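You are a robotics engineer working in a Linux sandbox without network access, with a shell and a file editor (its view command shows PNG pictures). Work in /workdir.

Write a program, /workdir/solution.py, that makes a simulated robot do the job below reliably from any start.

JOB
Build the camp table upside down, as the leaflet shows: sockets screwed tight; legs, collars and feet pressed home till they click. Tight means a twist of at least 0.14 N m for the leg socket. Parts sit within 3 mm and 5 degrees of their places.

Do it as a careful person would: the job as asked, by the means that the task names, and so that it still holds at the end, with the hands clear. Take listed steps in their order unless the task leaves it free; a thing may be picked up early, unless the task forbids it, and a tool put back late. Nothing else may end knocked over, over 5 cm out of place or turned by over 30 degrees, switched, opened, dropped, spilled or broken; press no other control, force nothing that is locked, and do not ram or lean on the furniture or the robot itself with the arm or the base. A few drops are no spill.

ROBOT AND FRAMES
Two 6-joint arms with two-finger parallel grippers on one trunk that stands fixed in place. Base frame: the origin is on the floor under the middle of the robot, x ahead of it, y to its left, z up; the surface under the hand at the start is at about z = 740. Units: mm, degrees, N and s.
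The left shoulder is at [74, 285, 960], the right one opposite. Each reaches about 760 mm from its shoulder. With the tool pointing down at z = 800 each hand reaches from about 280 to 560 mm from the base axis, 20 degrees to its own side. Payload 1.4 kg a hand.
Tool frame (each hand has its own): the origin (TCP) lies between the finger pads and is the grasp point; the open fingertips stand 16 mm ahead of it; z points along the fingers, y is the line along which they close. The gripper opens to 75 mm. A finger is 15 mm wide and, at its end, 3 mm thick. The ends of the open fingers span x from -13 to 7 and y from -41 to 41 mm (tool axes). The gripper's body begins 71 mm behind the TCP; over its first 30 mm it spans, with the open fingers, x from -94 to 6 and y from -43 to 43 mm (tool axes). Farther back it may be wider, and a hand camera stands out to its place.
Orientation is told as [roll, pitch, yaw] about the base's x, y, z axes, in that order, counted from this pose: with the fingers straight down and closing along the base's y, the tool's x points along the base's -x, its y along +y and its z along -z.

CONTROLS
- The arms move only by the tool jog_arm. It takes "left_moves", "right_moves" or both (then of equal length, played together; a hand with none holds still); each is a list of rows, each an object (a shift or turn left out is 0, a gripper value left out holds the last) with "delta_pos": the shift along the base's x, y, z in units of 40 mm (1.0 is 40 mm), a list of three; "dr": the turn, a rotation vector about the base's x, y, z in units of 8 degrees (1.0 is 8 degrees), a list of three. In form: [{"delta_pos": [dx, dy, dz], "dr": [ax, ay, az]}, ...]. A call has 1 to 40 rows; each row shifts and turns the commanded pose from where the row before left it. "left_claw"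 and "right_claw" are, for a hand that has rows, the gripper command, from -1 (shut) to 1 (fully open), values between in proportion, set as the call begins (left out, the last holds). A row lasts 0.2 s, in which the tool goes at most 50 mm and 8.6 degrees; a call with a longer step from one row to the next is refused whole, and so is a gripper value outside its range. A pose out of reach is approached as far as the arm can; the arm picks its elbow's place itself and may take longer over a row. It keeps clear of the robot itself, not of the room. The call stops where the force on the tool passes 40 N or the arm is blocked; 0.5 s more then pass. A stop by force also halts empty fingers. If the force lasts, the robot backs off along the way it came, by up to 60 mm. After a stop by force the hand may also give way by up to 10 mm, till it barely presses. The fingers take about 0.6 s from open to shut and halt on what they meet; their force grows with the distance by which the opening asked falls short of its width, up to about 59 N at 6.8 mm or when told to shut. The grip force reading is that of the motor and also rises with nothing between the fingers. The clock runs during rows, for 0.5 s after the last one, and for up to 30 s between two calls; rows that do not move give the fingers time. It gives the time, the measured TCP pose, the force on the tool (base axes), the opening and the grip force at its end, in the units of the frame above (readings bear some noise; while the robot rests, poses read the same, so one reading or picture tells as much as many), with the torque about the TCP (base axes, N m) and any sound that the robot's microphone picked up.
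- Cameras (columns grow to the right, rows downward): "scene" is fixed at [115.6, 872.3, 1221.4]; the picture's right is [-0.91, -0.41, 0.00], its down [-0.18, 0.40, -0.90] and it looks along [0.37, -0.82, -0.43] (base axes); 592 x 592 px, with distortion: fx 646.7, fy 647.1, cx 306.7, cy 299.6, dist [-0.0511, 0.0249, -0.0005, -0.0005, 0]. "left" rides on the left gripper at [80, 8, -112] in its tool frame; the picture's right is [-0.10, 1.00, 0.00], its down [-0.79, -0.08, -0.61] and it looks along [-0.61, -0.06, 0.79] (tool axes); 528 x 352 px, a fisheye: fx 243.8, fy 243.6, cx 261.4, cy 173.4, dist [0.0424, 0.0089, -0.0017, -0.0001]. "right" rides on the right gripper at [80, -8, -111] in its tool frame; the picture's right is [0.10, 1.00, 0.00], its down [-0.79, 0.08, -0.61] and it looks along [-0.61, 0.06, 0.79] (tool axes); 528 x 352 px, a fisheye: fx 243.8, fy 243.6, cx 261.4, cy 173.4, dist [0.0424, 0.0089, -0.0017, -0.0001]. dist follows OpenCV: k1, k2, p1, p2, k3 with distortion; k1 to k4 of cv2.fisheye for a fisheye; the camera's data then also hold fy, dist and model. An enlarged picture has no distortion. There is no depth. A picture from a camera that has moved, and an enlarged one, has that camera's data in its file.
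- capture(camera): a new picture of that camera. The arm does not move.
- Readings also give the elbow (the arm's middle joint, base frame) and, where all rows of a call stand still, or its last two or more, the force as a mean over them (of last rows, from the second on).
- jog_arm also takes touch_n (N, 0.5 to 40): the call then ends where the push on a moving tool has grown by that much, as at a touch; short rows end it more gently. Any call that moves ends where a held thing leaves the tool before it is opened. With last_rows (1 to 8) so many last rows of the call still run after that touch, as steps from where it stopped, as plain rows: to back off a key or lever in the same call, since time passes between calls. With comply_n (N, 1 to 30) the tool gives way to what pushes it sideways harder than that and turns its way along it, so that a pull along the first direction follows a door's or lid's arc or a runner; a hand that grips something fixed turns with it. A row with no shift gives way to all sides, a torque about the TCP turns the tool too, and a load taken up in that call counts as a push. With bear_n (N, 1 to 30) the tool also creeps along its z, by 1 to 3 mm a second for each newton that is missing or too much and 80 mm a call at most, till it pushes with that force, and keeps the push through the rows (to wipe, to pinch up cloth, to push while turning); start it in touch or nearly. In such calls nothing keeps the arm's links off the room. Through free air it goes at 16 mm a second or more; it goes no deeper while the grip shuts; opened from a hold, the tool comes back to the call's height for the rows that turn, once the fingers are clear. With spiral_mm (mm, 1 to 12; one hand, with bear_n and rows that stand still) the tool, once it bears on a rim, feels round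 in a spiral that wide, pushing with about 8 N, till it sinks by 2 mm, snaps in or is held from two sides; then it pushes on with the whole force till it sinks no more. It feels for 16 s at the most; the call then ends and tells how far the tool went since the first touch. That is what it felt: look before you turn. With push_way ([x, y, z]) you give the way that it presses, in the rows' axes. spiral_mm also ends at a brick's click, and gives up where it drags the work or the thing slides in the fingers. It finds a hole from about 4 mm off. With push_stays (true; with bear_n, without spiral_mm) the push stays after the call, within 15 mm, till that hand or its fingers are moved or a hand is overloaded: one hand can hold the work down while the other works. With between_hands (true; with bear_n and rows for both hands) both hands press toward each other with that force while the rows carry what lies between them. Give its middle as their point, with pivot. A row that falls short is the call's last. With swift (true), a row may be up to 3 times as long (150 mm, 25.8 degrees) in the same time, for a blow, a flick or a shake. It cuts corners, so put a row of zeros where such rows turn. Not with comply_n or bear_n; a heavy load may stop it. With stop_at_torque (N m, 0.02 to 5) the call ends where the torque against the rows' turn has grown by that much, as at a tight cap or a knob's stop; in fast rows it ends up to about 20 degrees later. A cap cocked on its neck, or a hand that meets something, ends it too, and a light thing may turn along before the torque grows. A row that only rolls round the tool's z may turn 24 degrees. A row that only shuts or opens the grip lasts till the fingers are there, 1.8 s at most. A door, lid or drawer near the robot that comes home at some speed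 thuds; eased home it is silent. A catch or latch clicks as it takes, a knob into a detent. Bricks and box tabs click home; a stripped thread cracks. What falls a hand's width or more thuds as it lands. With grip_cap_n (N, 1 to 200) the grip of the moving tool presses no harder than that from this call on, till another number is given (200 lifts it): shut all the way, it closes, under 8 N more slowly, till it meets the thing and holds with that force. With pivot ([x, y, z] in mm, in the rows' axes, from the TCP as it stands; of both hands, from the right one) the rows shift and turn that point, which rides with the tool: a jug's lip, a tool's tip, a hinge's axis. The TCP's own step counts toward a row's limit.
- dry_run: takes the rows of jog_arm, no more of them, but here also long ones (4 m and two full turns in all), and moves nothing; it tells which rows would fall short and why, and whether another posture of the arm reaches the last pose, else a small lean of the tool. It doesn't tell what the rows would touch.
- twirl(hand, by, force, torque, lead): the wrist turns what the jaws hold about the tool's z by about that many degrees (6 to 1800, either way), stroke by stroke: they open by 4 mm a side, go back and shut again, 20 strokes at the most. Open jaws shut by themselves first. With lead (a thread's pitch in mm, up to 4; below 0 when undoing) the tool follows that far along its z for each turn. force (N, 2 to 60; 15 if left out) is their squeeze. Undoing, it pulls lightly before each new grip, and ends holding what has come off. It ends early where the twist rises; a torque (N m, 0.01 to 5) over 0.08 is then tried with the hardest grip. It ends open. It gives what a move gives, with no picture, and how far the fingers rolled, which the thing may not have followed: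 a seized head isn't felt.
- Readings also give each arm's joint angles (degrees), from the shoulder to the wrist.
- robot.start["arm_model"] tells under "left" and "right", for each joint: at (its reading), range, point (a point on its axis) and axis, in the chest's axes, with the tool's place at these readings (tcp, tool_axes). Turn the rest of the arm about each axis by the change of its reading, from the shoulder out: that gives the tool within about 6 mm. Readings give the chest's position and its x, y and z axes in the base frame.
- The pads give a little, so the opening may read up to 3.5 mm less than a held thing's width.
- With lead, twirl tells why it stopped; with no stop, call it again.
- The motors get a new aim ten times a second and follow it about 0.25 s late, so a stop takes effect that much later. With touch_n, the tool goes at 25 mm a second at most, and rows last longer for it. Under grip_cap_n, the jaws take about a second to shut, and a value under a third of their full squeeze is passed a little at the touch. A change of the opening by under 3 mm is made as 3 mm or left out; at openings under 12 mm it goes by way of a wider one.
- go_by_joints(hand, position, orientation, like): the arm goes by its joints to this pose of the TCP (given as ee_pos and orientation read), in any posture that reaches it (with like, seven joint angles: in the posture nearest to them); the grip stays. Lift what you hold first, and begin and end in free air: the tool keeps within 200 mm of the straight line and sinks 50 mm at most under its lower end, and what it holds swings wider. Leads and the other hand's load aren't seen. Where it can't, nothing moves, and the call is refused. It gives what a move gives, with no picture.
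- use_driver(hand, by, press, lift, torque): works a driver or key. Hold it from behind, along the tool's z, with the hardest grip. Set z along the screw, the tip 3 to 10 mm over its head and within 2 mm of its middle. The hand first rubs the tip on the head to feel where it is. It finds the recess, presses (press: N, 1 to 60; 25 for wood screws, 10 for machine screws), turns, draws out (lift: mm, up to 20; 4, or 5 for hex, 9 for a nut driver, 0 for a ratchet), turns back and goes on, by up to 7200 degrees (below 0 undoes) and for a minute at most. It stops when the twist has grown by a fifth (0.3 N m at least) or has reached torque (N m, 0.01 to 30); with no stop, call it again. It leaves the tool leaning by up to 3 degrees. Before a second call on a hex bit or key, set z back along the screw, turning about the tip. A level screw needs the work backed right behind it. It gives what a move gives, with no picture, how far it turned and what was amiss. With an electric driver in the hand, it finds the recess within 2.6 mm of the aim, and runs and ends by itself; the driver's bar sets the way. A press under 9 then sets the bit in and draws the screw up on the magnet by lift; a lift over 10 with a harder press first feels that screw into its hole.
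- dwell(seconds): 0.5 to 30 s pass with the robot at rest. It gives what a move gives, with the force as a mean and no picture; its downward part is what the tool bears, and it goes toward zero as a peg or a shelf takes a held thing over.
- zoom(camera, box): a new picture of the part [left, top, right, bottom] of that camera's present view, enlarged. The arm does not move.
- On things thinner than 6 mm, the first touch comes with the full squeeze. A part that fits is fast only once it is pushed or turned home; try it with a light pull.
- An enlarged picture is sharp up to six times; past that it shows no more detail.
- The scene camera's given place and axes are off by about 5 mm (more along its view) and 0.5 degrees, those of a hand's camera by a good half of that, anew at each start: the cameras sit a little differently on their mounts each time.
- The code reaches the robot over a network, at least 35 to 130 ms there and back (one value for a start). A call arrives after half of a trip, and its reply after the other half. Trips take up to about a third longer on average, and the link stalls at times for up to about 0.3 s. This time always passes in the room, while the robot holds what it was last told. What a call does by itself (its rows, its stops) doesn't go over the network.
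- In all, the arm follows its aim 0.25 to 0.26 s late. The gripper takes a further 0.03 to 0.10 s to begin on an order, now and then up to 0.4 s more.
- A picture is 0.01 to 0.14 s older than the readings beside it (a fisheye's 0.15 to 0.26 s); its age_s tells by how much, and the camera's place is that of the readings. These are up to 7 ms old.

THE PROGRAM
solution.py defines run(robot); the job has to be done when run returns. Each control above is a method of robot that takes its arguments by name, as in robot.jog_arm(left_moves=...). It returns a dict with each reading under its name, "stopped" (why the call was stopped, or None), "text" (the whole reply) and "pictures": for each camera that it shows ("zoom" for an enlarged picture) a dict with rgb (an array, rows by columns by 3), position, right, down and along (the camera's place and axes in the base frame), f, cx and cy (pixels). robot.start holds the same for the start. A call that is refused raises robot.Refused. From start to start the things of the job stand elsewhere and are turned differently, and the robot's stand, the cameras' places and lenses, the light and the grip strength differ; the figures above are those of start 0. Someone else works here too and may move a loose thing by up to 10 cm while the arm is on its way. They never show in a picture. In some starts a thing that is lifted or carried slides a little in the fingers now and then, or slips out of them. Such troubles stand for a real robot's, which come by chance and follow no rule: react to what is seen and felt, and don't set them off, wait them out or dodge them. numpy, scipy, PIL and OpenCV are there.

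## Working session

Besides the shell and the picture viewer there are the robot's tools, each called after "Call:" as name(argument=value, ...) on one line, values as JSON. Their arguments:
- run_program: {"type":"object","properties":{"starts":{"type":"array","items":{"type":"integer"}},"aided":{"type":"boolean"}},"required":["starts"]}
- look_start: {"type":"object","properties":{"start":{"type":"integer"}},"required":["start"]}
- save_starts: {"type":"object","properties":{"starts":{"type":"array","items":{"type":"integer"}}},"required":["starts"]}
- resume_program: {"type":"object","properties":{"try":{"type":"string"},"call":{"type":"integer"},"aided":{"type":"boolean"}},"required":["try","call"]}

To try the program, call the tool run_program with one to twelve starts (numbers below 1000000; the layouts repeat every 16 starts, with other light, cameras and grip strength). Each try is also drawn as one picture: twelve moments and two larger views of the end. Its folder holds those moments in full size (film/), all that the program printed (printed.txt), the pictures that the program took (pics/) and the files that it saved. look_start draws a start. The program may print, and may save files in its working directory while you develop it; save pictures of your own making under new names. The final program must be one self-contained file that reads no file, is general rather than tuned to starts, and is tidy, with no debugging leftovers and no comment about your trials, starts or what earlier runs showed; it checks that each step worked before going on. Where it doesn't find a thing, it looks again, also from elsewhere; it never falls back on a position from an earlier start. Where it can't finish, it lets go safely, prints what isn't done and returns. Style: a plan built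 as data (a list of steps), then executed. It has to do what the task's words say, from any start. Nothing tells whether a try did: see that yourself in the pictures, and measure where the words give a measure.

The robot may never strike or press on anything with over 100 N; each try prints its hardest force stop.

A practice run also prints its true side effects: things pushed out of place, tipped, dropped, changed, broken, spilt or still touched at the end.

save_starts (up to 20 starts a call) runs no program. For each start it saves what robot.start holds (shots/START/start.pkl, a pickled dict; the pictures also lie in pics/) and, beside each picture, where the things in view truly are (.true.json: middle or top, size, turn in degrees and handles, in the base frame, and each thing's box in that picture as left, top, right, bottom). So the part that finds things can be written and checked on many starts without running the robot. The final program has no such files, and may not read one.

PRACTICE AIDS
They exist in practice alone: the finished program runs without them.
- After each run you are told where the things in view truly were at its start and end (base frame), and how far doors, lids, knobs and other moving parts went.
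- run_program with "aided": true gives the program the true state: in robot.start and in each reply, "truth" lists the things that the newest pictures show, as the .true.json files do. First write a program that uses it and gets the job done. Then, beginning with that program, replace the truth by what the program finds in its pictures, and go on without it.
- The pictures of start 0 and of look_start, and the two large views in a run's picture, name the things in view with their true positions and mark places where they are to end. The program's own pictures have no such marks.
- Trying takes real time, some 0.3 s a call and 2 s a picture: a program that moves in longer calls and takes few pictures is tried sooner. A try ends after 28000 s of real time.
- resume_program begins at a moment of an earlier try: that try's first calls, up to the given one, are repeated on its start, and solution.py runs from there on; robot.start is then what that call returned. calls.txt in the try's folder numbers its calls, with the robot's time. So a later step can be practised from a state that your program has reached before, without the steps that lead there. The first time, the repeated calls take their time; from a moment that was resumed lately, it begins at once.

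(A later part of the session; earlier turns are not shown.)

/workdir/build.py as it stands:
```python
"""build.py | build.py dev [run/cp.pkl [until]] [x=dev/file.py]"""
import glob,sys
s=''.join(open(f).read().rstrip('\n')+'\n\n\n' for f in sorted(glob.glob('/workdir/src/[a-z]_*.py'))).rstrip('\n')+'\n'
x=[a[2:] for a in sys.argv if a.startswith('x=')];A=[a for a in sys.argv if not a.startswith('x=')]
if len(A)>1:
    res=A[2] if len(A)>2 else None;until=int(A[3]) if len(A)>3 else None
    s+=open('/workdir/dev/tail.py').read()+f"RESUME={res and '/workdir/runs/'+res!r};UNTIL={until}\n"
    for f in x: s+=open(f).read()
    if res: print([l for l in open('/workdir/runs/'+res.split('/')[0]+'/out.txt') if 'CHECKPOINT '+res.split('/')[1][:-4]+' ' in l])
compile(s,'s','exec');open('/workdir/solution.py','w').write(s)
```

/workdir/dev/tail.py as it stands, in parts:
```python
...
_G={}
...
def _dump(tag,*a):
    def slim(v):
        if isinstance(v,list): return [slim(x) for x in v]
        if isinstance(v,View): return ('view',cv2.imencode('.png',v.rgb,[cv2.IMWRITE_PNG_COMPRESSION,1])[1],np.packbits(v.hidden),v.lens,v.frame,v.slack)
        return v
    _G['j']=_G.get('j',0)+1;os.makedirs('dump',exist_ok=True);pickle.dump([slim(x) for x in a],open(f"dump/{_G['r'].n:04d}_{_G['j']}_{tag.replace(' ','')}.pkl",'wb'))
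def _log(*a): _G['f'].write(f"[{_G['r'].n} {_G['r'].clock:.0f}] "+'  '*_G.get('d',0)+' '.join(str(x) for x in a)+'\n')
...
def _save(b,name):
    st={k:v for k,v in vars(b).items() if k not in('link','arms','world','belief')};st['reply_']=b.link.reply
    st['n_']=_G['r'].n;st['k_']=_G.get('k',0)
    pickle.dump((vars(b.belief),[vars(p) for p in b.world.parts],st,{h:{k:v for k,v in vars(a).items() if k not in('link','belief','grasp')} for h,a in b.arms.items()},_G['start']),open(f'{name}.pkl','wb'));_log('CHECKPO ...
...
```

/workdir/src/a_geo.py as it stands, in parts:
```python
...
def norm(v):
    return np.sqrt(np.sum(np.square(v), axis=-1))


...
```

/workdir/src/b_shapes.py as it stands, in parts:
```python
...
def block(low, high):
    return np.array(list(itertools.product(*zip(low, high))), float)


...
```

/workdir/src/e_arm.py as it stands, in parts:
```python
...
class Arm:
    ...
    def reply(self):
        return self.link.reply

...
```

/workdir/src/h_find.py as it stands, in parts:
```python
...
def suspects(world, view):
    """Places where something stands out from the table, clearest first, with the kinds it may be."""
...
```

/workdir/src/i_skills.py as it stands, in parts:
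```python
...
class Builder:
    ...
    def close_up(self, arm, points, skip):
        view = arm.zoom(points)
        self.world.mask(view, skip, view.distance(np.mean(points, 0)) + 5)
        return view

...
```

```bash
cd /workdir; cat src/i_skills.py; cat dev/tail.py; cat dev/x3.py
```

```text
# ---------------------------------------------------------------- the work

THREAD = 1080.0
LIGHT_GRIP = 9.0


@dataclass(frozen=True)
class Step:
    kind: str
    slot: int
    action: str


class Builder:
    def __init__(self, robot):
        pictures = robot.start["pictures"]
        seats = {hand: inverse(read_pose(robot.start, hand)) @ camera_pose(pictures[hand]) for hand in HANDS}
        self.link, self.belief = Link(robot), Belief(seats)
        self.arms = {hand: Arm(self.link, hand, self.belief) for hand in HANDS}
        self.world = World(self.belief, self.arms)
        self.lost_at = None

    # ---- getting about

    def other(self, arm):
        return self.arms["left" if arm.hand == "right" else "right"]

    def travel(self, arm, joints):
        self.park(self.other(arm))
        self.drive(arm, joints)

    def drive(self, arm, joints):
        part = self.world.held(arm.hand)
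        for margin in (18, 12, 7):
            path = find_path(self.world, arm.hand, joints, arm.width, part and (part.kind, part.local), margin)
            if path is not None:
                return arm.follow(path, 2 * margin)
        raise Setback(f"no clear path for the {arm.hand} arm")

    def park(self, arm, postures=PARKED):
        if norm(arm.joints - postures[arm.hand]) > 8:
            self.drive(arm, postures[arm.hand])

    def back_off(self, arm):
        arm.aim = arm.reading
        arm.slide(self.world.standoff(arm.hand, arm.tool))

    # ---- looking

    def look(self, arm, view=None):
        """Corrects the belief from a picture, a wide one unless given, allowing for the top having been pushed."""
        view, covariance = view or arm.capture(), self.belief.covariance.copy()
        self.world.mask(view)
        for pushed in (0, 5, 15):
            self.belief.loosen("top", pushed * np.array([0.3, 1, 1]))
            if self.belief.observe(view, arm.hand, arm.joints):
                return view
        self.belief.covariance = covariance
        return view

    def watch(self, arm):
        """Has the other hand see where this one has pushed the top; returns how far it was turned clockwise."""
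        watcher, before = self.other(arm), self.belief.value("top")[0]
        self.belief.loosen("top", [1.5, 3, 3])
        self.look(watcher, watcher.zoom(carry(self.belief.top, block((*-TOP_HALF, 0), (*TOP_HALF, 0)))))
        return before - self.belief.value("top")[0]

    def lookouts(self, arm, targets, distance, count, eyes=(), skip=(), beside=None):
        """Takes a hand's camera to several views of some points and yields each wide picture."""
        eyes = list(eyes)
        for _ in range(count):
            for joints in viewpoints(self.world, arm.hand, targets, distance, eyes, skip, beside)[:3]:
                try:
                    (self.drive if beside else self.travel)(arm, joints)
                except Setback:
                    continue
                view = self.look(arm)
                eyes.append(view.frame[:3, 3])
                yield view
                break

    def close_up(self, arm, points, skip):
        view = arm.zoom(points)
        self.world.mask(view, skip, view.distance(np.mean(points, 0)) + 5)
        return view

    def get_bearings(self):
        """Finds the top, and calibrates both arms and their cameras against it."""
        pictures = self.link.reply["pictures"]
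        views = [arm.view(pictures[hand]) for hand, arm in self.arms.items()]
        self.belief.begin(find_top(views + [View(pictures["scene"], camera_pose(pictures["scene"]))], BOARD_HEIGHT))
        for hand, arm in self.arms.items():
            self.look(arm)
        for hand, arm in self.arms.items():
            middle = self.belief.top[:3, 3] + (0, -60 * SIDE[hand], 0)
            for k, view in enumerate(self.lookouts(arm, [middle], 260, 4)):
                if k == 0:
                    arm.find_fingers()

    def missing(self, kinds):
        return [kind for kind in kinds if sum(part.kind == kind for part in self.world.parts) < STOCK[kind]]

    def inspect(self, arm, view):
        """Identifies whatever stands out in a wide picture as a part that is still missing."""
        world = self.world
        for point, kinds in suspects(world, view)[:14]:
            if not self.missing(kinds) or self.part_at(point, 24):
                continue
            close = self.close_up(arm, point + block((-38, -38, -12), (38, 38, 20)), ())
            kind, fit = identify(world, close, point, [kind for kind in kinds if not SHAPES[kind].rod or self.missing([kind])])
            if fit.quality > GOOD_FIT and self.missing([kind]) and not self.part_at(carry(fit.frame, SHAPES[kind].middle), 18):
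                world.parts.append(Part(kind, "board", inverse(self.belief.board) @ fit.frame))

    def part_at(self, point, radius):
        return any(norm(self.world.middle(part) - point) < radius for part in self.world.parts)

    def survey(self, kinds):
        """Looks over the table until all parts of these kinds are known."""
        places = [(-40, -280), (-60, -440), (-165, -130), (120, -470), (190, -300), (-165, -330), (-150, -530),
                  (-165, 60), (0, 0), (60, -540), (200, -420), (-165, 250), (0, 300), (140, 100), (0, 480)]
        targets = [carry(self.belief.board, (x, y, 0)) for x, y in places]
        first, self.lost_at = [] if self.lost_at is None else [self.lost_at * (1, 1, 0) + BOARD_HEIGHT * UP], None
        for target in first + targets:
            hand = "left" if target[1] > 60 else "right"
            for view in self.lookouts(self.arms[hand], [target], 230, 1) if self.missing(kinds) else ():
                self.inspect(self.arms[hand], view)

    def relocate(self, arm, part):
        """Measures a loose part again from close by."""
        world, shape, before = self.world, SHAPES[part.kind], self.world.frame(part)
        middle = carry(before, shape.middle)
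        if shape.height > 50 or shape.rod:
            view = self.close_up(arm, carry(before, shape.vertices[::12]), [part])
            fit = fit_shape([view], shape.pieces, before, doubt(0.7, [2, 2, 0.7]))
        else:
            view = self.close_up(arm, middle + block((-25, -25, -15), (25, 25, 15)), [part])
            turns = (-12, -6, 0, 6, 12) if before[2, 2] < 0.99 else (0,)
            guesses = [(part.kind, pose(at=middle) @ spin(UP, turn) @ moved(before, -middle)) for turn in turns]
            fit = refine(world, view, part.kind, search(view, guesses, 10)[0][2])
        if fit.quality < (0.35 if shape.height > 50 or shape.rod else 0.5):
            world.parts.remove(part)
            self.lost_at = middle
            raise Setback(f"a {part.kind} isn't where it was")
        world.put(part, fit.frame, part.base)

    def measure_hold(self, arm, part):
        """Measures how a part sits in the fingers, where it may have slid or swung."""
        shape, tool, before = SHAPES[part.kind], arm.tool, self.world.frame(part)
        view = self.close_up(arm, carry(before, shape.vertices[::12]), [part])
        covariance = doubt([0.3, 3, 0.3], [0.7, 0.3, 0.7], tool[:3, :3]) + doubt(0, [0, 0, 2.5])
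        fit = fit_shape([view], shape.pieces, before, covariance, inverse(part.local)[:3, 3])
        self.world.put(part, fit.frame, arm.hand)

    def gauge(self, arm, part, supports):
        """Measures a held part against what it goes on, with the other hand's camera as a second eye."""
        world, shape, shots = self.world, SHAPES[part.kind], []

        def shoot(viewer):
            for support in supports:
                if in_view(carry(inverse(viewer.tool), [world.mouth(support)]), viewer.width)[0]:
                    around = world.mouth(support) + block((-20, -20, -20), (20, 20, 40))
                    shots.append((self.close_up(viewer, around, [part, *world.stack(support)]), support))

        mouths = np.array([world.mouth(support) for support in supports])
        eyes = [carry(arm.tool, EYE[:3, 3])] if in_view(carry(inverse(arm.tool), mouths), arm.width).any() else []
        for k, _ in enumerate(self.lookouts(self.other(arm), mouths, 230, 4, eyes, [part, *supports], arm)):
            for viewer in [self.other(arm)] + [arm] * (k == 0):
                shoot(viewer)
            views = []
            for view, support in shots:
                found = anchored(view.without(shape.pieces, world.frame(part), 3), SHAPES[support.kind], world.frame(support))
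                if found:
                    found.hidden = view.hidden
                    views.append(found)
            fit = fit_shape(views, shape.pieces, world.frame(part), doubt(1.5, 2.5), rounds=4)
            spread = np.linalg.eigvalsh(fit.covariance[3:5, 3:5])[-1] + np.radians(shape.rod) ** 2 * fit.covariance[2, 2]
            if fit.quality > 0.5 and spread < (0.55 + 0.15 * k) ** 2:
                world.put(part, fit.frame, arm.hand)
                return
        raise Setback(f"the {part.kind} and its seat can't be made out")

    def confirm(self, arm, part):
        """Has the other hand check that a part which was just let go sits where it should."""
        world, shape, watcher = self.world, SHAPES[part.kind], self.other(arm)
        self.belief.loosen("top", [1.5, 3, 3])
        self.look(watcher)
        view = self.close_up(watcher, carry(world.frame(part), shape.vertices[::12]), world.stack(part))
        fit = fit_shape([view], shape.pieces, world.frame(part), doubt(0.3, [1, 1, 4]))
        return fit

    # ---- handling

    def grasp(self, part, move):
        """Comes up to a part, measures it again if it is loose, and closes the fingers on it."""
        arm, grasp, world = self.arms[move.hand], move.grasp, self.world
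        arm.grip(grasp.opening)
        standoff = inverse(world.frame(part)) @ world.standoff(arm.hand, world.frame(part) @ move.pick)
        self.travel(arm, self.belief.joints_for(arm.hand, world.frame(part) @ standoff))
        self.look(arm)
        if part.slot is None:
            self.relocate(arm, part)
        tool = world.frame(part) @ move.pick
        arm.slide(world.frame(part) @ standoff @ shift(z=14), 2.5)
        arm.slide(tool, 1.5)
        error = (inverse(arm.tool) @ tool)[:3, 3]
        arm.pinch(grasp, SHAPES[part.kind].squeeze)
        part.base, part.local = arm.hand, shift(*error * (1, 0, 1)) @ inverse(move.pick)
        return arm

    def hold_of(self, arm, part):
        return [replace(arm.grasp, frame=inverse(part.local))]

    def place(self, arm, part, stance):
        """Carries a held part to a stance and lowers it there; returns the tool's pose at which it is all down."""
        world = self.world
        base = "top" if world.level(stance.frame[:3, 3]) > self.belief.board[2, 3] else "board"
        cost, tool = Stance(world, part, stance.frame, supports=stance.supports, force=stance.force,
                            choices=self.hold_of(arm, part)).best(arm.hand)
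        if np.isinf(cost):
            raise Setback(f"the {part.kind} can't be put there as it is held")
        local = inverse(world.base(base)) @ tool @ part.local

        def above(height):
            return moved(world.base(base) @ local, height * UP) @ inverse(part.local)

        self.travel(arm, self.belief.joints_for(arm.hand, above(stance.rise)))
        self.look(arm)
        self.measure_hold(arm, part)
        mouth = stance.rise - HOVER
        for attempt in range(4 if stance.supports else 0):
            if attempt == 3:
                raise Setback(f"the {part.kind} didn't go on")
            arm.slide(above(stance.rise), 2.5)
            self.gauge(arm, part, stance.supports)
            arm.slide(above(mouth + 3.5), 1.3)
            if arm.seek(above(mouth)):
                break
            arm.ease()
            self.belief.loosen("top", [0.7, 2, 2])
        else:
            arm.slide(above(5), 2.0)
        arm.lower(above(0), THREAD / 300 if part.kind == "socket" and stance.supports else -1)
        return above(0)

    def release(self, arm, part, frame):
        """Lets go of a part, which comes to rest at this pose, and backs off."""
        arm.ease()
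        arm.grip(arm.grasp.opening)
        self.world.put(part, frame, "top" if self.world.level(frame[:3, 3]) > self.belief.board[2, 3] else "board")
        self.back_off(arm)

    def set_down(self, arm, part, stance):
        self.release(arm, part, self.place(arm, part, stance) @ part.local)

    def goals(self, part, step):
        frame = self.belief.top @ home(step.kind, step.slot)
        supports = [self.world.fitted(*support) for support in supports_of(step.kind, step.slot)]
        return [Stance(self.world, part, moved(frame, short * UP), supports=supports, force=16 * (step.action == "press"),
                       extra=short / 25) for short in ((0, 20, 40) if step.action == "thread" else (0,))]

    def deliver(self, step):
        """Starts a part on its seat, regripping on the way as needed; ends holding it there."""
        target = (self.belief.top @ home(step.kind, step.slot))[:3, 3]
        self.survey([step.kind])
        for part in sorted(self.world.loose(step.kind), key=lambda part: norm(self.world.middle(part) - target)):
            for _ in range(5):
                moves = route(self.world, part, self.goals(part, step))
                if not moves:
                    break
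                arm = self.grasp(part, moves[0])
                arm.slide(moved(arm.tool, LIFT * UP))
                if len(moves) == 1:
                    seat = self.place(arm, part, moves[0].target)
                    part.slot = step.slot
                    return arm, part, seat
                self.set_down(arm, part, moves[0].target)
        raise Setback(f"no {step.kind} can be reached")

    # ---- fastening

    def screw(self, step):
        """Spins a socket down with fingers that slip once it is seated, then tightens it till the top turns along."""
        world, part, seat = self.world, self.world.fitted(step.kind, step.slot), home(step.kind, step.slot)
        if part is None:
            arm, part, _ = self.deliver(step)
            self.release(arm, part, self.belief.top @ seat @ shift(z=THREAD / 300))
            self.confirm(arm, part)
        origin = world.frame(part)[:3, 3]
        hand, grasp, spins = longest_stroke(world, part, pose(at=origin))
        arm = self.arms[hand]

        def tools(turns):
            return pose(at=world.frame(part)[:3, 3]) @ spin(UP, spins[0] - turns) @ grasp.frame

        arm.grip(grasp.opening)
        self.travel(arm, self.belief.joints_for(hand, world.standoff(hand, tools(0))))
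        self.park(self.other(arm), WATCHING)
        self.look(arm)
        while not part.done:
            if part.turned > 2.5 * THREAD:
                raise Setback("the socket doesn't get tight")
            arm.slide(tools(0), 2.0)
            arm.pinch(grasp, LIGHT_GRIP)
            run = np.linspace(0, spins[0] - spins[-1], 2 + int((spins[0] - spins[-1]) / 7.5))
            homeward = np.clip(0.6 * (origin - world.frame(part)[:3, 3]), -4, 4) * (1, 1, 0)
            turned = arm.twist(moved(tools(run), np.outer(run / run[-1], homeward)))
            arm.grip(grasp.opening)
            part.turned += turned
            part.local = seat @ shift(z=max(0.0, THREAD - part.turned) / 300)
            self.watch(arm)
            arm.play(arm.reading_for(tools(run[run < turned + 4][::-1])))
            if part.turned > THREAD + 60:
                arm.slide(tools(0), 2.0)
                arm.pinch(grasp)
                for turn in range(8, 37, 4):
                    arm.play([arm.pushing(tools(turn), 1.5)])
                    part.done = self.watch(arm) > 1.5
                    if part.done:
                        break
                arm.play([arm.reading_for(tools(turn))], rest=0)
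                arm.grip(grasp.opening)
        self.back_off(arm)

    def press(self, step):
        """Presses a part home, harder and harder till it clicks."""
        part = self.world.fitted(step.kind, step.slot)
        clicks = self.link.clicks
        if part is None:
            arm, part, seat = self.deliver(step)
        else:
            arm = self.grasp(part, firmest_move(self.world, part))
            seat = arm.tool
        part.done = self.link.clicks > clicks or arm.press(seat)
        self.release(arm, part, self.belief.top @ home(step.kind, step.slot))
        self.confirm(arm, part)
        if not part.done:
            raise Setback(f"the {part.kind} didn't click")

    def thread(self, step):
        """Slides a brace down two legs."""
        arm, part, _ = self.deliver(step)
        self.release(arm, part, self.belief.top @ home(step.kind, step.slot))
        self.confirm(arm, part)
        part.done = True

    # ---- the whole job

    def put_away(self, arm, part):
        """Sets a held part down in the handiest place."""
        options = stages(self.world, part, self.world.middle(part), self.hold_of(arm, part))
        self.set_down(arm, part, min(options, key=lambda stance: stance.best(arm.hand)[0]))

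    def recover(self):
        """Frees both hands after a setback, and sees where the top has got to."""
        for arm in self.arms.values():
            part = self.world.held(arm.hand)
            arm.ease()
            if part and not arm.holding:
                self.world.parts.remove(part)
                self.lost_at = self.world.middle(part)
            elif part and part.slot is None:
                arm.slide(moved(arm.tool, 15 * UP))
                self.put_away(arm, part)
            elif part:
                self.release(arm, part, self.world.frame(part))
            elif norm(arm.joints - PARKED[arm.hand]) > 8:
                arm.grip(max(arm.width, arm.grasp.opening if arm.grasp else OPEN))
                self.back_off(arm)

    def perform(self, step):
        getattr(self, step.action)(step)

    def build(self, steps):
        for step in steps:
            for _ in range(3):
                try:
                    self.perform(step)
                    break
                except Setback as setback:
                    print(setback)
                    self.recover()
            else:
                return


PLAN = ([Step("socket", slot, "screw") for slot in (1, 3, 0, 2)]
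        + [Step("leg", slot, "press") for slot in (1, 0, 3, 2)]
        + [Step("long brace", slot, "thread") for slot in (0, 2)]
        + [Step("short brace", slot, "thread") for slot in (0, 1)]
        + [Step("collar", slot, "press") for slot in (1, 0, 3, 2)]
        + [Step("foot", slot, "press") for slot in (1, 0, 3, 2)])


def run(robot):
    builder = Builder(robot)
    builder.get_bearings()
    builder.survey(STOCK)
    builder.build(PLAN)


# ================= dev harness
import sys,os,pickle,time,traceback,inspect as _insp
from PIL import Image
np.set_printoptions(precision=1,suppress=True,linewidth=200)
_NAMES={'leg socket':'socket','lock collar':'collar','rubber foot':'foot','table leg':'leg','long brace':'long brace','short brace':'short brace'}
class _R:
    def __init__(s,r): s.r=r;s.start=r.start;s.n=0;s.clock=0;s.truth=r.start.get('truth');s.pics=0
    def __getattr__(s,k):
        f=getattr(s.r,k)
        if k=='Refused': return f
        def g(**a):
            s.n+=1;o=f(**a);k=='jog_arm' and _jog(s,a,o);s.clock=o.get('clock',s.clock);s.pics+=k in('zoom','capture')
            if o.get('truth'): s.truth=o['truth']
            return o
        return g
_G={}
def _jog(s,a,o):
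    for h in HANDS:
        if h+'_moves' not in a: continue
        c=_G.setdefault('cmd',{}).get(h)
        if c is None: c=read_pose(o,h)
        else:
            for r in a[h+'_moves']: c=nudged(c,np.r_[np.multiply(r.get('dr',[0,0,0]),8),np.multiply(r.get('delta_pos',[0,0,0]),40)])
        if o['stopped']: c=read_pose(o,h)
        _G['cmd'][h]=c;fr=[x.function for x in _insp.stack(0)[2:7] if x.function not in('g','play','_play2')]
        open('jog.txt','a').write(f"{s.n} {h} {fr[0]} {len(a[h+'_moves'])} "+' '.join(f'{x:.2f}' for x in np.r_[backward(h,c),backward(h,read_pose(o,h))])+'\n')
def _dump(tag,*a):
    def slim(v):
        if isinstance(v,list): return [slim(x) for x in v]
        if isinstance(v,View): return ('view',cv2.imencode('.png',v.rgb,[cv2.IMWRITE_PNG_COMPRESSION,1])[1],np.packbits(v.hidden),v.lens,v.frame,v.slack)
        return v
    _G['j']=_G.get('j',0)+1;os.makedirs('dump',exist_ok=True);pickle.dump([slim(x) for x in a],open(f"dump/{_G['r'].n:04d}_{_G['j']}_{tag.replace(' ','')}.pkl",'wb'))
def _log(*a): _G['f'].write(f"[{_G['r'].n} {_G['r'].clock:.0f}] "+'  '*_G.get('d',0)+' '.join(str(x) for x in a)+'\n')
def _fmt(x):
    if isinstance(x,Part): return f'<{x.kind} {x.base} {x.slot}>'
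    if isinstance(x,Arm): return x.hand
    if isinstance(x,Stance): return f'S{x.frame[:3,3]}t{angle(x.frame[:3,2],UP):.0f}'
    if isinstance(x,Move): return f'M({x.hand} ga{angle(x.pick[:3,2],-UP):.0f}{"+-"[int(x.grasp.frame[0,2]<0)]} w{x.grasp.width} {x.grasp.frame[:3,3]} {_fmt(x.target)})'
    if isinstance(x,np.ndarray): return str(x[:3,3]) if x.shape==(4,4) else str(x) if x.size<8 else '..'
    if isinstance(x,(list,tuple)): return '['+' '.join(map(_fmt,x[:6]))+']'
    if isinstance(x,float): return f'{x:.2f}'
    if isinstance(x,View): return 'view'
    if isinstance(x,Fit): return f'fit q{x.quality:.2f}'
    if isinstance(x,Step): return f'{x.kind}/{x.slot}'
    return str(x)[:90]
def _trace(cls,name):
    f=getattr(cls,name)
    def g(self,*a,**k):
        _log(name,*map(_fmt,a));_G['d']=_G.get('d',0)+1
        try:
            o=f(self,*a,**k)
            if o is not None and not isinstance(o,(Arm,tuple)): _log('=',_fmt(o))
            return o
        except Setback as e:
            if not getattr(e,'said',0): _log('SETBACK',e);e.said=1
            raise
        finally: _G['d']-=1
    setattr(cls,name,g)
def _pic(v,lines,tag):
    im=np.clip(v.rgb*(150/max(np.percentile(v.rgb,80),40)),0,255).astype(np.uint8)
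    cs,_=cv2.findContours(v.hidden,cv2.RETR_LIST,cv2.CHAIN_APPROX_NONE);cv2.drawContours(im,cs,-1,(255,255,0),1)
    for l in lines:
        for u in v.project(l.points): cv2.circle(im,(int(round(u[0])),int(round(u[1]))),1,(255,0,0),-1)
    os.makedirs('dbg',exist_ok=True);Image.fromarray(im).save(f"dbg/{_G['r'].n:04d}_{tag.replace(' ','')}.jpg",quality=88)
_fit=fit_shape
def fit_shape(views,pieces,frame,cov,pivot=(0,0,0),*a,**k):
    f=_fit(views,pieces,frame,cov,pivot,*a,**k);kind=next((n for n,s in SHAPES.items() if s.pieces is pieces),'x');who=sys._getframe(1).f_code.co_name
    if any(fr.function=='identify' for fr in _insp.stack(0)[1:6]): return f
    _dump(who+'_'+kind,views,kind,frame,cov,pivot)
    _log('fit',kind,carry(f.frame,pivot),f'tilt {angle(f.frame[:3,2],UP):.1f} q{f.quality:.2f} n{len(f.matched)} moved',twist_between(frame@shift(*pivot),f.frame@shift(*pivot)))
    if who in('gauge','confirm'): _log('  sd',np.sqrt(np.diag(f.covariance))*10,'eyes',*[(v.frame[:3,3]-f.frame[:3,3]).round() for v in views])
    _G['i']=_G.get('i',0)+1
    for k,v in enumerate(views): _pic(v,[silhouette(v,pieces,f.frame)],f"{who}_{kind}_{_G['i']}_{k}")
    return f
_ident=identify
def identify(world,view,point,kinds):
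    kind,f=_ident(world,view,point,kinds);_log('identify',point,kinds,'->',kind,carry(f.frame,SHAPES[kind].middle),f'tilt {angle(f.frame[:3,2],UP):.0f} q{f.quality:.2f}')
    _pic(view,[silhouette(view,SHAPES[kind].pieces,f.frame)],'id_'+kind);return kind,f
_obs=Belief.observe
def _observe(self,view,hand,joints,fixed=()):
    rel=lambda:inverse(self.top)@self.tool(hand,joints);a=rel();b4=copy.deepcopy(vars(self));s4=self.state;o=_obs(self,view,hand,joints,fixed)
    if self.state is s4: o=f'IGNORED {o}' and (_log('obs ignored'),_dump('obs',view,b4,hand,joints),_pic(view,[straight_edges(view,self.top,rim_runs(TOP_HALF,14,TOP_THICK,'green'),5)],'obs'),o)[-1]
    _log('obs',hand[0],'zoom' if fixed else '',o,'tool/top moved',twist_between(a,rel()),'top',self.value('top'),'board',self.value('board'))
    if fixed or not o: _pic(view,[silhouette(view,p,self.top@pl) for p,pl in fixed]+[straight_edges(view,self.top,rim_runs(TOP_HALF,14,TOP_THICK,'green'),5)],'obs')
    return o
Belief.observe=_observe
_play=Arm.play
def _play2(self,aims,rest=1,**o):
    try: _play(self,aims,rest,**o)
    finally:
        r=self.reply;h=self.hand;who=sys._getframe(1).f_code.co_name
        extra=[l for l in r['text'].split('\n') if not l.startswith(('left_','right_','chest','clock')) and l.strip() and 'joints allow' not in l and 'stops so far' not in l]
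        F=np.array(r[h+'_force'])
        if who not in('settle','slide','follow') or extra or norm(F)>6:
            _log('.',who,self.tool[:3,3],'lag',twist_between(self.reading,self.aim),'F',F,'Mz',r[h+'_moment'][2],'w',r[h+'_grip_width'],*[e[:330] for e in extra])
Arm.play=_play2
for _n,_f in list(vars(Builder).items()):
    if callable(_f) and _n[0]!='_' and not _insp.isgeneratorfunction(_f) and _n not in('other','watch','look','close_up','missing','part_at','goals','drive','park','travel','hold_of','back_off'): _trace(Builder,_n)
for _n in('lower','seek','press'): _trace(Arm,_n)
def _save(b,name):
    st={k:v for k,v in vars(b).items() if k not in('link','arms','world','belief')};st['reply_']=b.link.reply
    st['n_']=_G['r'].n;st['k_']=_G.get('k',0)
    pickle.dump((vars(b.belief),[vars(p) for p in b.world.parts],st,{h:{k:v for k,v in vars(a).items() if k not in('link','belief','grasp')} for h,a in b.arms.items()},_G['start']),open(f'{name}.pkl','wb'));_log('CHECKPOINT',name,'pics',_G['r'].pics,'cpu',round(time.process_time()))
_perform=Builder.perform
def _perform2(self,step):
    _G['k']=k=PLAN.index(step)
    if not os.path.exists(f'cp{k:02d}.pkl'): _save(self,f'cp{k:02d}')
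    return _perform(self,step)
Builder.perform=_perform2
_run=run
def run(robot):
    _G['f']=sys.stdout=open('out.txt','w',buffering=1);r=_G['r']=_R(robot);_G['start']={k:v for k,v in robot.start.items() if k!='truth'}
    try:
        if not RESUME: _run(r)
        else:
            bel,parts,st,arms,start=pickle.load(open(RESUME,'rb'));r.start=_G['start']=start;b=Builder(r);vars(b.belief).update(bel);b.world.parts=[p for p in b.world.parts if p.kind in('cup','stud') and not any(q['kind']=='cup' for q in parts)]+[Part(**p) for p in parts];vars(b).update(st)
            for p in b.world.parts:
                if p.done or p.kind=='stud': p.local=home(p.kind if p.done else 'socket',p.slot)
            for h in HANDS: vars(b.arms[h]).update({k:v for k,v in arms[h].items() if k in('aim','lead')})
            b.link.reply={**st.get('reply_',{}),**robot.start}
            k=int(RESUME[-6:-4]) if RESUME[-6:-4].isdigit() else st.get('k_',0);r.n=st.get('n_',0)
            if hasattr(b,'build'): b.build(PLAN[k:UNTIL])
            else:
                for step in PLAN[k:UNTIL]: b.perform(step)
            _save(b,f'cp{UNTIL or 20:02d}')
    except Exception: _log('CRASH',''.join(traceback.format_exc().splitlines(True)[-9:]))
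    _log('END pics',r.pics,'cpu',round(time.process_time()))
def _build(self,steps):
    SEATS['short brace']=LEG_FLOOR+88
    for step in [Step('leg',1,'press'),Step('leg',3,'press'),Step('short brace',1,'thread'),Step('collar',1,'press'),Step('foot',1,'press'),Step('collar',3,'press'),Step('foot',3,'press')]:
        for _ in range(2):
            try: self.perform(step);break
            except Setback as s: print(s);self.recover()
Builder.build=_build
```

```bash
cd /workdir; cat dev/lib.py dev/t8.py dev/sub.py dev/o dev/jog.py; ls dev; ls runs
```

```text
import glob,os
_src=os.environ.get('SRC','/workdir/src')
for _f in sorted(glob.glob(_src+'/[a-z]_*.py')): exec(compile(open(_f).read(),_f,'exec'),globals())
np.set_printoptions(precision=2,suppress=True,linewidth=170)

import pickle
def undump(p):
    def fat(v):
        if isinstance(v,list): return [fat(x) for x in v]
        if isinstance(v,tuple) and len(v) and isinstance(v[0],str) and v[0]=='view':
            rgb=cv2.imdecode(v[1],1);w=View(dict(v[3],rgb=rgb),v[4]);w.hidden=np.unpackbits(v[2])[:w.hidden.size].reshape(w.hidden.shape).copy();w.slack=v[5];return w
        return v
    return fat(pickle.load(open(p,'rb')))
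def draw(v,lines,path=None):
    from PIL import Image
    im=np.clip(v.rgb*(150/max(np.percentile(v.rgb,80),40)),0,255).astype(np.uint8)
    cs,_=cv2.findContours(v.hidden,cv2.RETR_LIST,cv2.CHAIN_APPROX_NONE);cv2.drawContours(im,cs,-1,(255,255,0),1)
    for l in lines:
        for u in v.project(l.points): cv2.circle(im,(int(round(u[0])),int(round(u[1]))),1,(255,0,0),-1)
    if path: Image.fromarray(im).save(path)
    return im
class _Fake:
    def __init__(s,start): s.start=start
def load(cp):
    bel,parts,st,arms,start=pickle.load(open('/workdir/runs/'+cp,'rb'));b=Builder(_Fake(start));vars(b.belief).update(bel);b.world.parts=[Part(**p) for p in parts];vars(b).update(st)
    b.link.reply=st.get('reply_',start)
    return b
def setq(b,h,q):
    T=forward(h,np.array(q,float));a=b.link;a.reply=dict(a.reply)
    a.reply[h+'_ee_pos']=T[:3,3];a.reply[h+'_orientation']=Rotation.from_matrix(T[:3,:3]@np.diag([-1.,1,-1])).as_euler('xyz',degrees=True)
exec(open('/workdir/dev/lib.py').read())
import sys,json,glob,time
KIT={0:(435,50),1:(435,100),2:(535,0),3:(485,0),4:(535,100),5:(435,200),6:(485,50),7:(535,-50),8:(485,50),9:(385,100),10:(485,50),11:(435,0),12:(535,-50),13:(385,0),14:(385,50),15:(435,50)}
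NAMES={'leg socket':'socket','lock collar':'collar','rubber foot':'foot','table leg':'leg','long brace':'long brace','short brace':'short brace'}
def truth_frame(t):
    k=NAMES[t['name']]
    return k,pose(at=t['centre'])@spin(UP,t['yaw']-90*(k not in('long brace','short brace')))@spin(EY,t['tilt'])@shift(*-SHAPES[k].middle)
def fake(s):
    d=pickle.load(open(f'/workdir/shots/{s}/start.pkl','rb'));b=Builder(_Fake(d));b.belief.begin(np.array([0,*KIT[s%16],751.]));W=b.world;seen={}
    for h in HANDS: setq(b,h,PARKED[h])
    for f in glob.glob(f'/workdir/shots/{s}/pics/*.true.json'):
        for t in json.load(open(f))['things']:
            if NAMES[t['name']] in('socket','collar','foot'): seen[tuple(t['centre'])]=truth_frame(t)
    for k,F in seen.values(): p=Part(k,'board',None);W.put(p,F);W.parts.append(p)
    return b
def desc(b,m):
    g=m.grasp.frame;F=m.target.frame;_,tool=Stance(b.world,m.target.part,F,supports=m.target.supports,force=m.target.force,choices=[m.grasp]).best(m.hand)
    f=f" Fmax {MOST_LAG/lag(m.hand,backward(m.hand,tool),1):.0f}" if m.target.force else ''
    return f"{m.hand[0]} pt{angle(m.pick[:3,2],-UP):.0f} ga{angle(g[:3,2],-UP):.0f} w{m.grasp.width:.0f} > {F[:3,3].round(0).astype(int).tolist()} t{angle(F[:3,2],UP):.0f}{f};"
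if __name__=='__main__':
  for s in map(int,sys.argv[1:]):
    b=fake(s);W=b.world;print('start',s,KIT[s])
    for step in PLAN:
        kind,slot=step.kind,step.slot;c=W.loose(kind);H=W.belief.top@home(kind,slot)
        if not c: W.parts.append(Part(kind,'top',home(kind,slot),slot));continue
        t=time.time()
        for p in sorted(c,key=lambda p:norm(W.frame(p)[:3,3]-H[:3,3])):
            ms=route(W,p,b.goals(p,step))
            if ms: break
        print(' ',kind,slot,f'{time.time()-t:.1f}s',W.frame(p)[:3,3].round(0),len(ms),' '.join(desc(b,m) for m in ms) or 'NONE',flush=True);W.put(p,H,'top');p.slot=slot
        if kind=='socket':
            st=longest_stroke(W,p,H);print('     stroke',st and (st[0],round(angle(st[1].frame[:3,2],-UP)),st[2][0]-st[2][-1]))
def sub(f,a,b,n=1):
    p='/workdir/src/'+f if not f.startswith('/') else f
    s=open(p).read();assert s.count(a)>=1,(f,a);assert n==0 or s.count(a)==1,('multi',f,a);open(p,'w').write(s.replace(a,b))
def subfn(f,start,end,new):
    """replace from the text 'start' up to (not including) the text 'end'"""
    p='/workdir/src/'+f;s=open(p).read();i=s.index(start);j=s.index(end,i+1) if end else len(s);open(p,'w').write(s[:i]+new+s[j:])
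#!/bin/bash
# usage: o run [from] [to] [all]
f=/workdir/runs/$1/out.txt
awk -v a=${2:-0} -v b=${3:-999999} '{n=substr($1,2)+0; if($1 ~ /^\[/) cur=n; if(cur>=a && cur<=b) print}' $f | { if [ -z "$4" ]; then grep -v -e ' obs ' -e ' \. ' -e 'relocate' -e 'measure_hold' -e 'hover ' -e '  = ' -e ' release' -e 'survey \[' -e 'inspect '; else cat; fi; } | sed -e 's/  */ /g' | cut -c1-${W:-190}
import sys,numpy as np
np.set_printoptions(precision=2,suppress=True,linewidth=170)
L=[l.split() for l in open(f'/workdir/runs/{sys.argv[1]}/jog.txt')]
a,b=int(sys.argv[2]),int(sys.argv[3]);prev={}
for l in L:
    v=np.array(l[4:],float);h=l[1]
    if h in prev and a<=int(l[0])<=b: print(l[0],h[0],l[2][:6],l[3],'dc',v[:6]-prev[h][:6],'dq',v[6:]-prev[h][6:],'lag',v[:6]-v[6:])
    prev[h]=v
__pycache__
cam.py
dbg.py
fake.py
fingers.py
fiterr.py
jog.py
kin.py
lib.py
loc0.py
loc005.pkl
mv.py
o
prof.py
stiff.py
sub.py
t1.py
t10.py
t11.py
t12.py
t13.py
t14.py
t15.py
t2.py
t3.py
t4.py
t5.py
t6.py
t7.py
t8.py
t9.py
tail.py
x1.py
x2.py
x3.py
xp.py
z006.pkl
002_start1
003_start0
004_start0
005_start0
005_start15
006_start0
007_start0
008_start0
008_start1
008_start2
008_start3
008_start4
008_start5
008_start6
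008_start7
009_start0
009_start6
010_start6
011_start7
012_start7
013_start7
014_start1
014_start10
015_start0
015_start3
015_start6
015_start7
016_start7
017_start7
018_start7
019_start7
020_start7
021_start7
022_start7
023_start7
024_start7
025_start7
026_start7
```

View /workdir/start0/pics/000_scene.png

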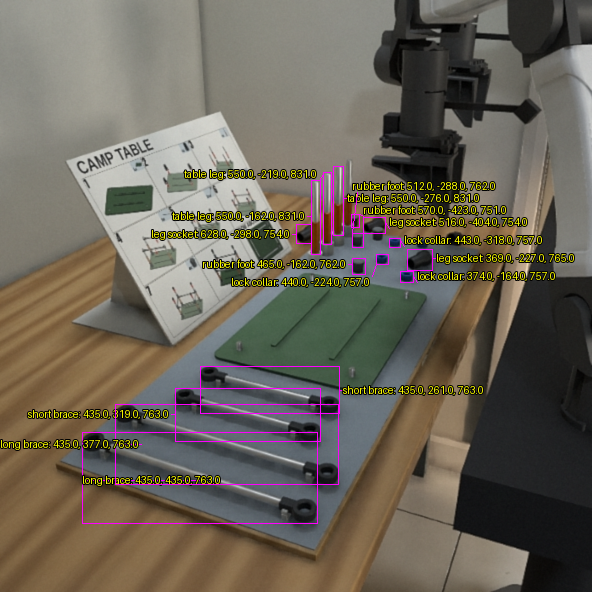

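```bash
cd /workdir; grep -h -e 'END pics' -e CHECKPOINT runs/02[3-6]*/out.txt runs/015*/out.txt | head -30; du -sh runs; df -h /workdir | tail -1; grep -h identify runs/015_start0/out.txt | head -50 | cut -c1-170
```

```text
[286 549] CHECKPOINT cp01 pics 20 cpu 7
[286 549] END pics 20 cpu 7
[492 0]   CHECKPOINT cp02 pics 0 cpu 1
    pickle.dump((vars(b.belief),[vars(p) for p in b.world.parts],st,{h:{k:v for k,v in vars(a).items() if k not in('robot','belief')} for h,a in b.arms.items()},_G['start']),open(f'{name}.pkl','wb'));_log('CHECKPOINT',name,'pics',_G['r'].pics,'cpu',round(time.process_time()))
[638 1081] END pics 30 cpu 20
[492 0] CHECKPOINT cp04 pics 0 cpu 1
[550 908] CHECKPOINT cp06 pics 8 cpu 10
[597 975] CHECKPOINT cp11 pics 15 cpu 19
[648 1041] CHECKPOINT cp12 pics 35 cpu 34
[673 1082] END pics 39 cpu 43
[492 0] CHECKPOINT cp04 pics 0 cpu 1
[555 924] CHECKPOINT cp06 pics 11 cpu 17
[601 983] CHECKPOINT cp11 pics 20 cpu 22
[642 1036] CHECKPOINT cp12 pics 32 cpu 29
[703 1124] CHECKPOINT cp16 pics 45 cpu 42
[726 1158] CHECKPOINT cp14 pics 49 cpu 47
[770 1208] CHECKPOINT cp18 pics 58 cpu 52
[796 1242] CHECKPOINT cp20 pics 62 cpu 56
[796 1242] END pics 62 cpu 56
[117 157]   CHECKPOINT cp00 pics 92 cpu 95
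[361 469]   CHECKPOINT cp01 pics 143 cpu 108
[366 479]   CHECKPOINT cp01 pics 145 cpu 109
[455 566] END pics 152 cpu 116
[99 151]   CHECKPOINT cp00 pics 70 cpu 88
[251 317]   CHECKPOINT cp00 pics 84 cpu 97
[373 456]   CHECKPOINT cp00 pics 111 cpu 102
[374 458] END pics 111 cpu 103
[121 182]   CHECKPOINT cp00 pics 92 cpu 106
[706 1034]   CHECKPOINT cp01 pics 222 cpu 132
[785 1138]   CHECKPOINT cp01 pics 233 cpu 138
833M	runs
/dev/vda        252G  2.3G   79G   3% /
[30 46]     identify [ 514.4 -388.2  752.2] ['socket', 'foot'] -> socket [ 523.  -395.1  750.9] tilt 96 q0.90
[31 46]     identify [ 558.8 -400.4  752.2] ['socket', 'foot'] -> foot [ 576.7 -413.8  748.9] tilt 180 q0.59
[32 46]     identify [ 466.4 -157.1  752.2] ['socket', 'foot'] -> foot [ 468.2 -153.7  759.5] tilt 1 q0.96
[33 46]     identify [ 487.5 -327.9  752.2] ['socket', 'foot'] -> foot [ 491.3 -328.4  759.5] tilt 1 q0.78
[34 46]     identify [ 513.4 -280.7  752.2] ['socket', 'foot'] -> foot [ 518.  -278.9  759.3] tilt 1 q0.78
[35 46]     identify [ 368.5 -225.7  752.2] ['socket', 'foot'] -> socket [ 373.4 -220.2  761.4] tilt 97 q0.95
[36 46]     identify [ 450.4 -311.4  752.2] ['collar'] -> collar [ 449.3 -310.2  753.1] tilt 0 q0.75
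[37 46]     identify [ 445.1 -217.   752.2] ['socket', 'foot'] -> socket [ 445.  -215.6  768.2] tilt 180 q0.14
[38 46]     identify [ 397.1 -327.8  752.2] ['collar'] -> collar [ 396.3 -325.9  753.2] tilt 0 q0.65
[39 46]     identify [ 446.4 -216.2  752.2] ['collar'] -> collar [ 444.4 -216.   753.3] tilt 0 q0.65
[40 46]     identify [ 377.7 -155.9  752.2] ['collar'] -> collar [ 377.3 -157.2  753.5] tilt 0 q0.63
[41 46]     identify [ 549.6 -342.   752.2] ['socket', 'foot'] -> foot [ 552.6 -324.7  759.4] tilt 85 q0.46
[44 61]     identify [ 565.8 -413.   752.3] ['socket', 'foot'] -> foot [ 579.2 -413.2  749. ] tilt 1 q0.61
[45 61]     identify [ 344.  -384.1  752.3] ['socket', 'foot'] -> socket [ 343.1 -372.3  759.2] tilt 72 q0.90
[46 61]     identify [ 491.3 -408.2  752.3] ['socket', 'foot'] -> socket [ 523.7 -395.2  751.9] tilt 97 q0.88
[47 61]     identify [ 558.7 -362.6  752.3] ['socket', 'foot'] -> foot [ 564.1 -352.2  759.7] tilt 0 q0.45
[48 61]     identify [ 448.5 -366.6  752.3] ['socket', 'foot'] -> socket [ 479.5 -350.2  762.4] tilt 96 q0.30
[49 61]     identify [ 425.3 -367.3  752.3] ['socket', 'foot'] -> socket [ 424.4 -373.3  757.4] tilt 0 q0.23
[50 61]     identify [ 395.5 -464.9  752.3] ['socket', 'foot'] -> socket [ 420.5 -459.7  751.4] tilt 96 q0.00
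[51 61]     identify [ 546.9 -229.8  752.3] ['socket', 'foot'] -> socket [ 559.  -209.2  762.2] tilt 96 q0.45
[52 61]     identify [ 425.6 -448.9  752.3] ['socket', 'foot'] -> foot [ 448.  -469.1  748.6] tilt 0 q0.00
[53 61]     identify [ 477.9 -367.7  752.3] ['socket', 'foot'] -> socket [ 511.  -349.3  762.4] tilt 96 q0.37
[54 61]     identify [ 336.  -444.6  752.3] ['socket', 'foot'] -> socket [ 315.5 -458.5  751.2] tilt 96 q0.01
[57 83]     identify [231.5 150.  752.3] ['socket', 'foot'] -> foot [223.2 149.8 749.1] tilt 0 q0.44
[58 83]     identify [232.2 103.3 752.3] ['socket', 'foot'] -> socket [221.8 122.3 751.6] tilt 96 q0.38
[59 83]     identify [235.6 -78.7 752.3] ['socket', 'foot'] -> foot [220.8 -63.3 748.3] tilt 85 q0.41
[60 83]     identify [266.2 -12.7 752.3] ['socket', 'foot'] -> socket [263.3 -33.  757.4] tilt 1 q0.23
[61 83]     identify [242.4  41.3 752.3] ['socket', 'foot'] -> socket [256.7  20.9 751.4] tilt 96 q0.22
[62 83]     identify [324.3 -45.2 752.3] ['socket', 'foot'] -> socket [328.  -76.6 776.4] tilt 58 q0.31
[63 83]     identify [324.3  -1.7 752.3] ['socket', 'foot'] -> socket [329.6 -23.3 767.5] tilt 96 q0.19
[64 83]     identify [385.4 -16.9 752.3] ['socket', 'foot'] -> foot [394.3 -27.6 764.5] tilt 85 q0.32
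[67 98]     identify [ 637.2 -307.2  752.7] ['socket', 'foot'] -> foot [ 632.4 -302.1  749. ] tilt 0 q0.66
[68 98]     identify [ 643.  -226.2  752.7] ['socket', 'foot'] -> socket [ 654.9 -212.3  751.9] tilt 96 q0.38
[69 98]     identify [ 556.6 -343.9  752.7] ['socket', 'foot'] -> foot [ 548.7 -328.3  762.9] tilt 17 q0.55
[70 98]     identify [ 554.1 -283.5  752.7] ['socket', 'foot'] -> foot [ 553.8 -269.9  759.8] tilt 85 q0.51
[71 98]     identify [ 562.  -362.5  752.7] ['socket', 'foot'] -> foot [ 535.6 -371.5  748.6] tilt 85 q0.41
[72 98]     identify [ 601.5 -262.3  752.7] ['socket', 'foot'] -> foot [ 603.4 -281.   756.8] tilt 85 q0.47
[73 98]     identify [ 666.5 -385.   752.7] ['socket', 'foot'] -> foot [ 704.5 -383.   749. ] tilt 0 q0.00
[74 98]     identify [ 540.4 -412.   752.7] ['socket', 'foot'] -> foot [ 519.1 -407.7  748.6] tilt 85 q0.27
[75 98]     identify [ 706.9 -345.2  752.7] ['socket', 'foot'] -> socket [ 735.1 -372.1  757.7] tilt 0 q0.00
[76 98]     identify [ 619.1 -448.   752.7] ['socket', 'foot'] -> socket [ 599.7 -424.7  751.8] tilt 96 q0.00
[77 98]     identify [ 495.8 -453.5  752.7] ['socket', 'foot'] -> socket [ 497.  -425.2  751.8] tilt 96 q0.03
[78 98]     identify [ 606.6 -342.4  752.7] ['socket', 'foot'] -> foot [ 576.1 -349.9  759.9] tilt 0 q0.21
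[82 119]     identify [ 619.4 -295.5  752.9] ['socket', 'foot'] -> foot [ 622.4 -293.2  748.8] tilt 85 q0.66
[83 119]     identify [ 698.4 -226.4  752.9] ['socket', 'foot'] -> socket [ 680.7 -228.5  751.7] tilt 96 q0.27
[84 119]     identify [ 744.  -225.2  752.9] ['socket', 'foot'] -> socket [ 770.6 -229.   757.9] tilt 0 q0.23
[85 119]     identify [ 653.3 -225.2  752.9] ['socket', 'foot'] -> foot [ 637.8 -205.1  749. ] tilt 85 q0.55
[86 119]     identify [ 546.1 -169.8  752.9] ['socket', 'foot'] -> foot [ 551.5 -153.5  759.9] tilt 85 q0.42
[87 119]     identify [ 631.4 -540.1  752.9] ['socket', 'foot'] -> socket [ 622.5 -535.7  752.1] tilt 97 q0.18
[88 119]     identify [ 545.7 -224.9  752.9] ['socket', 'foot'] -> foot [ 551.7 -211.8  759.9] tilt 85 q0.19
```

```bash
cd /workdir; cat > dev/x4.py <<'E'
def _state(b): return copy.deepcopy(vars(b.belief)),[dict(vars(p)) for p in b.world.parts],{k:v for k,v in b.link.reply.items() if k not in('pictures','truth')}
def _inspect(self,arm,view):
    world=self.world;_dump('wide',view,arm.hand,_state(self))
    for point,kinds in suspects(world,view)[:9]:
        key=[p for p in _G.setdefault('seen',[]) if norm(p-point)<14]
        if len(key)>=2: continue
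        _G['seen'].append(point)
        close=self.close_up(arm,point+block((-38,-38,-12),(38,38,20)),())
        _dump('id',close,arm.hand,_state(self),point,kinds);_log('suspect',point,kinds[0])
Builder.inspect=_inspect
Builder.build=lambda self,steps:_save(self,'cp00')
E
python build.py dev x=dev/x4.py
```

```text
(no output)
```

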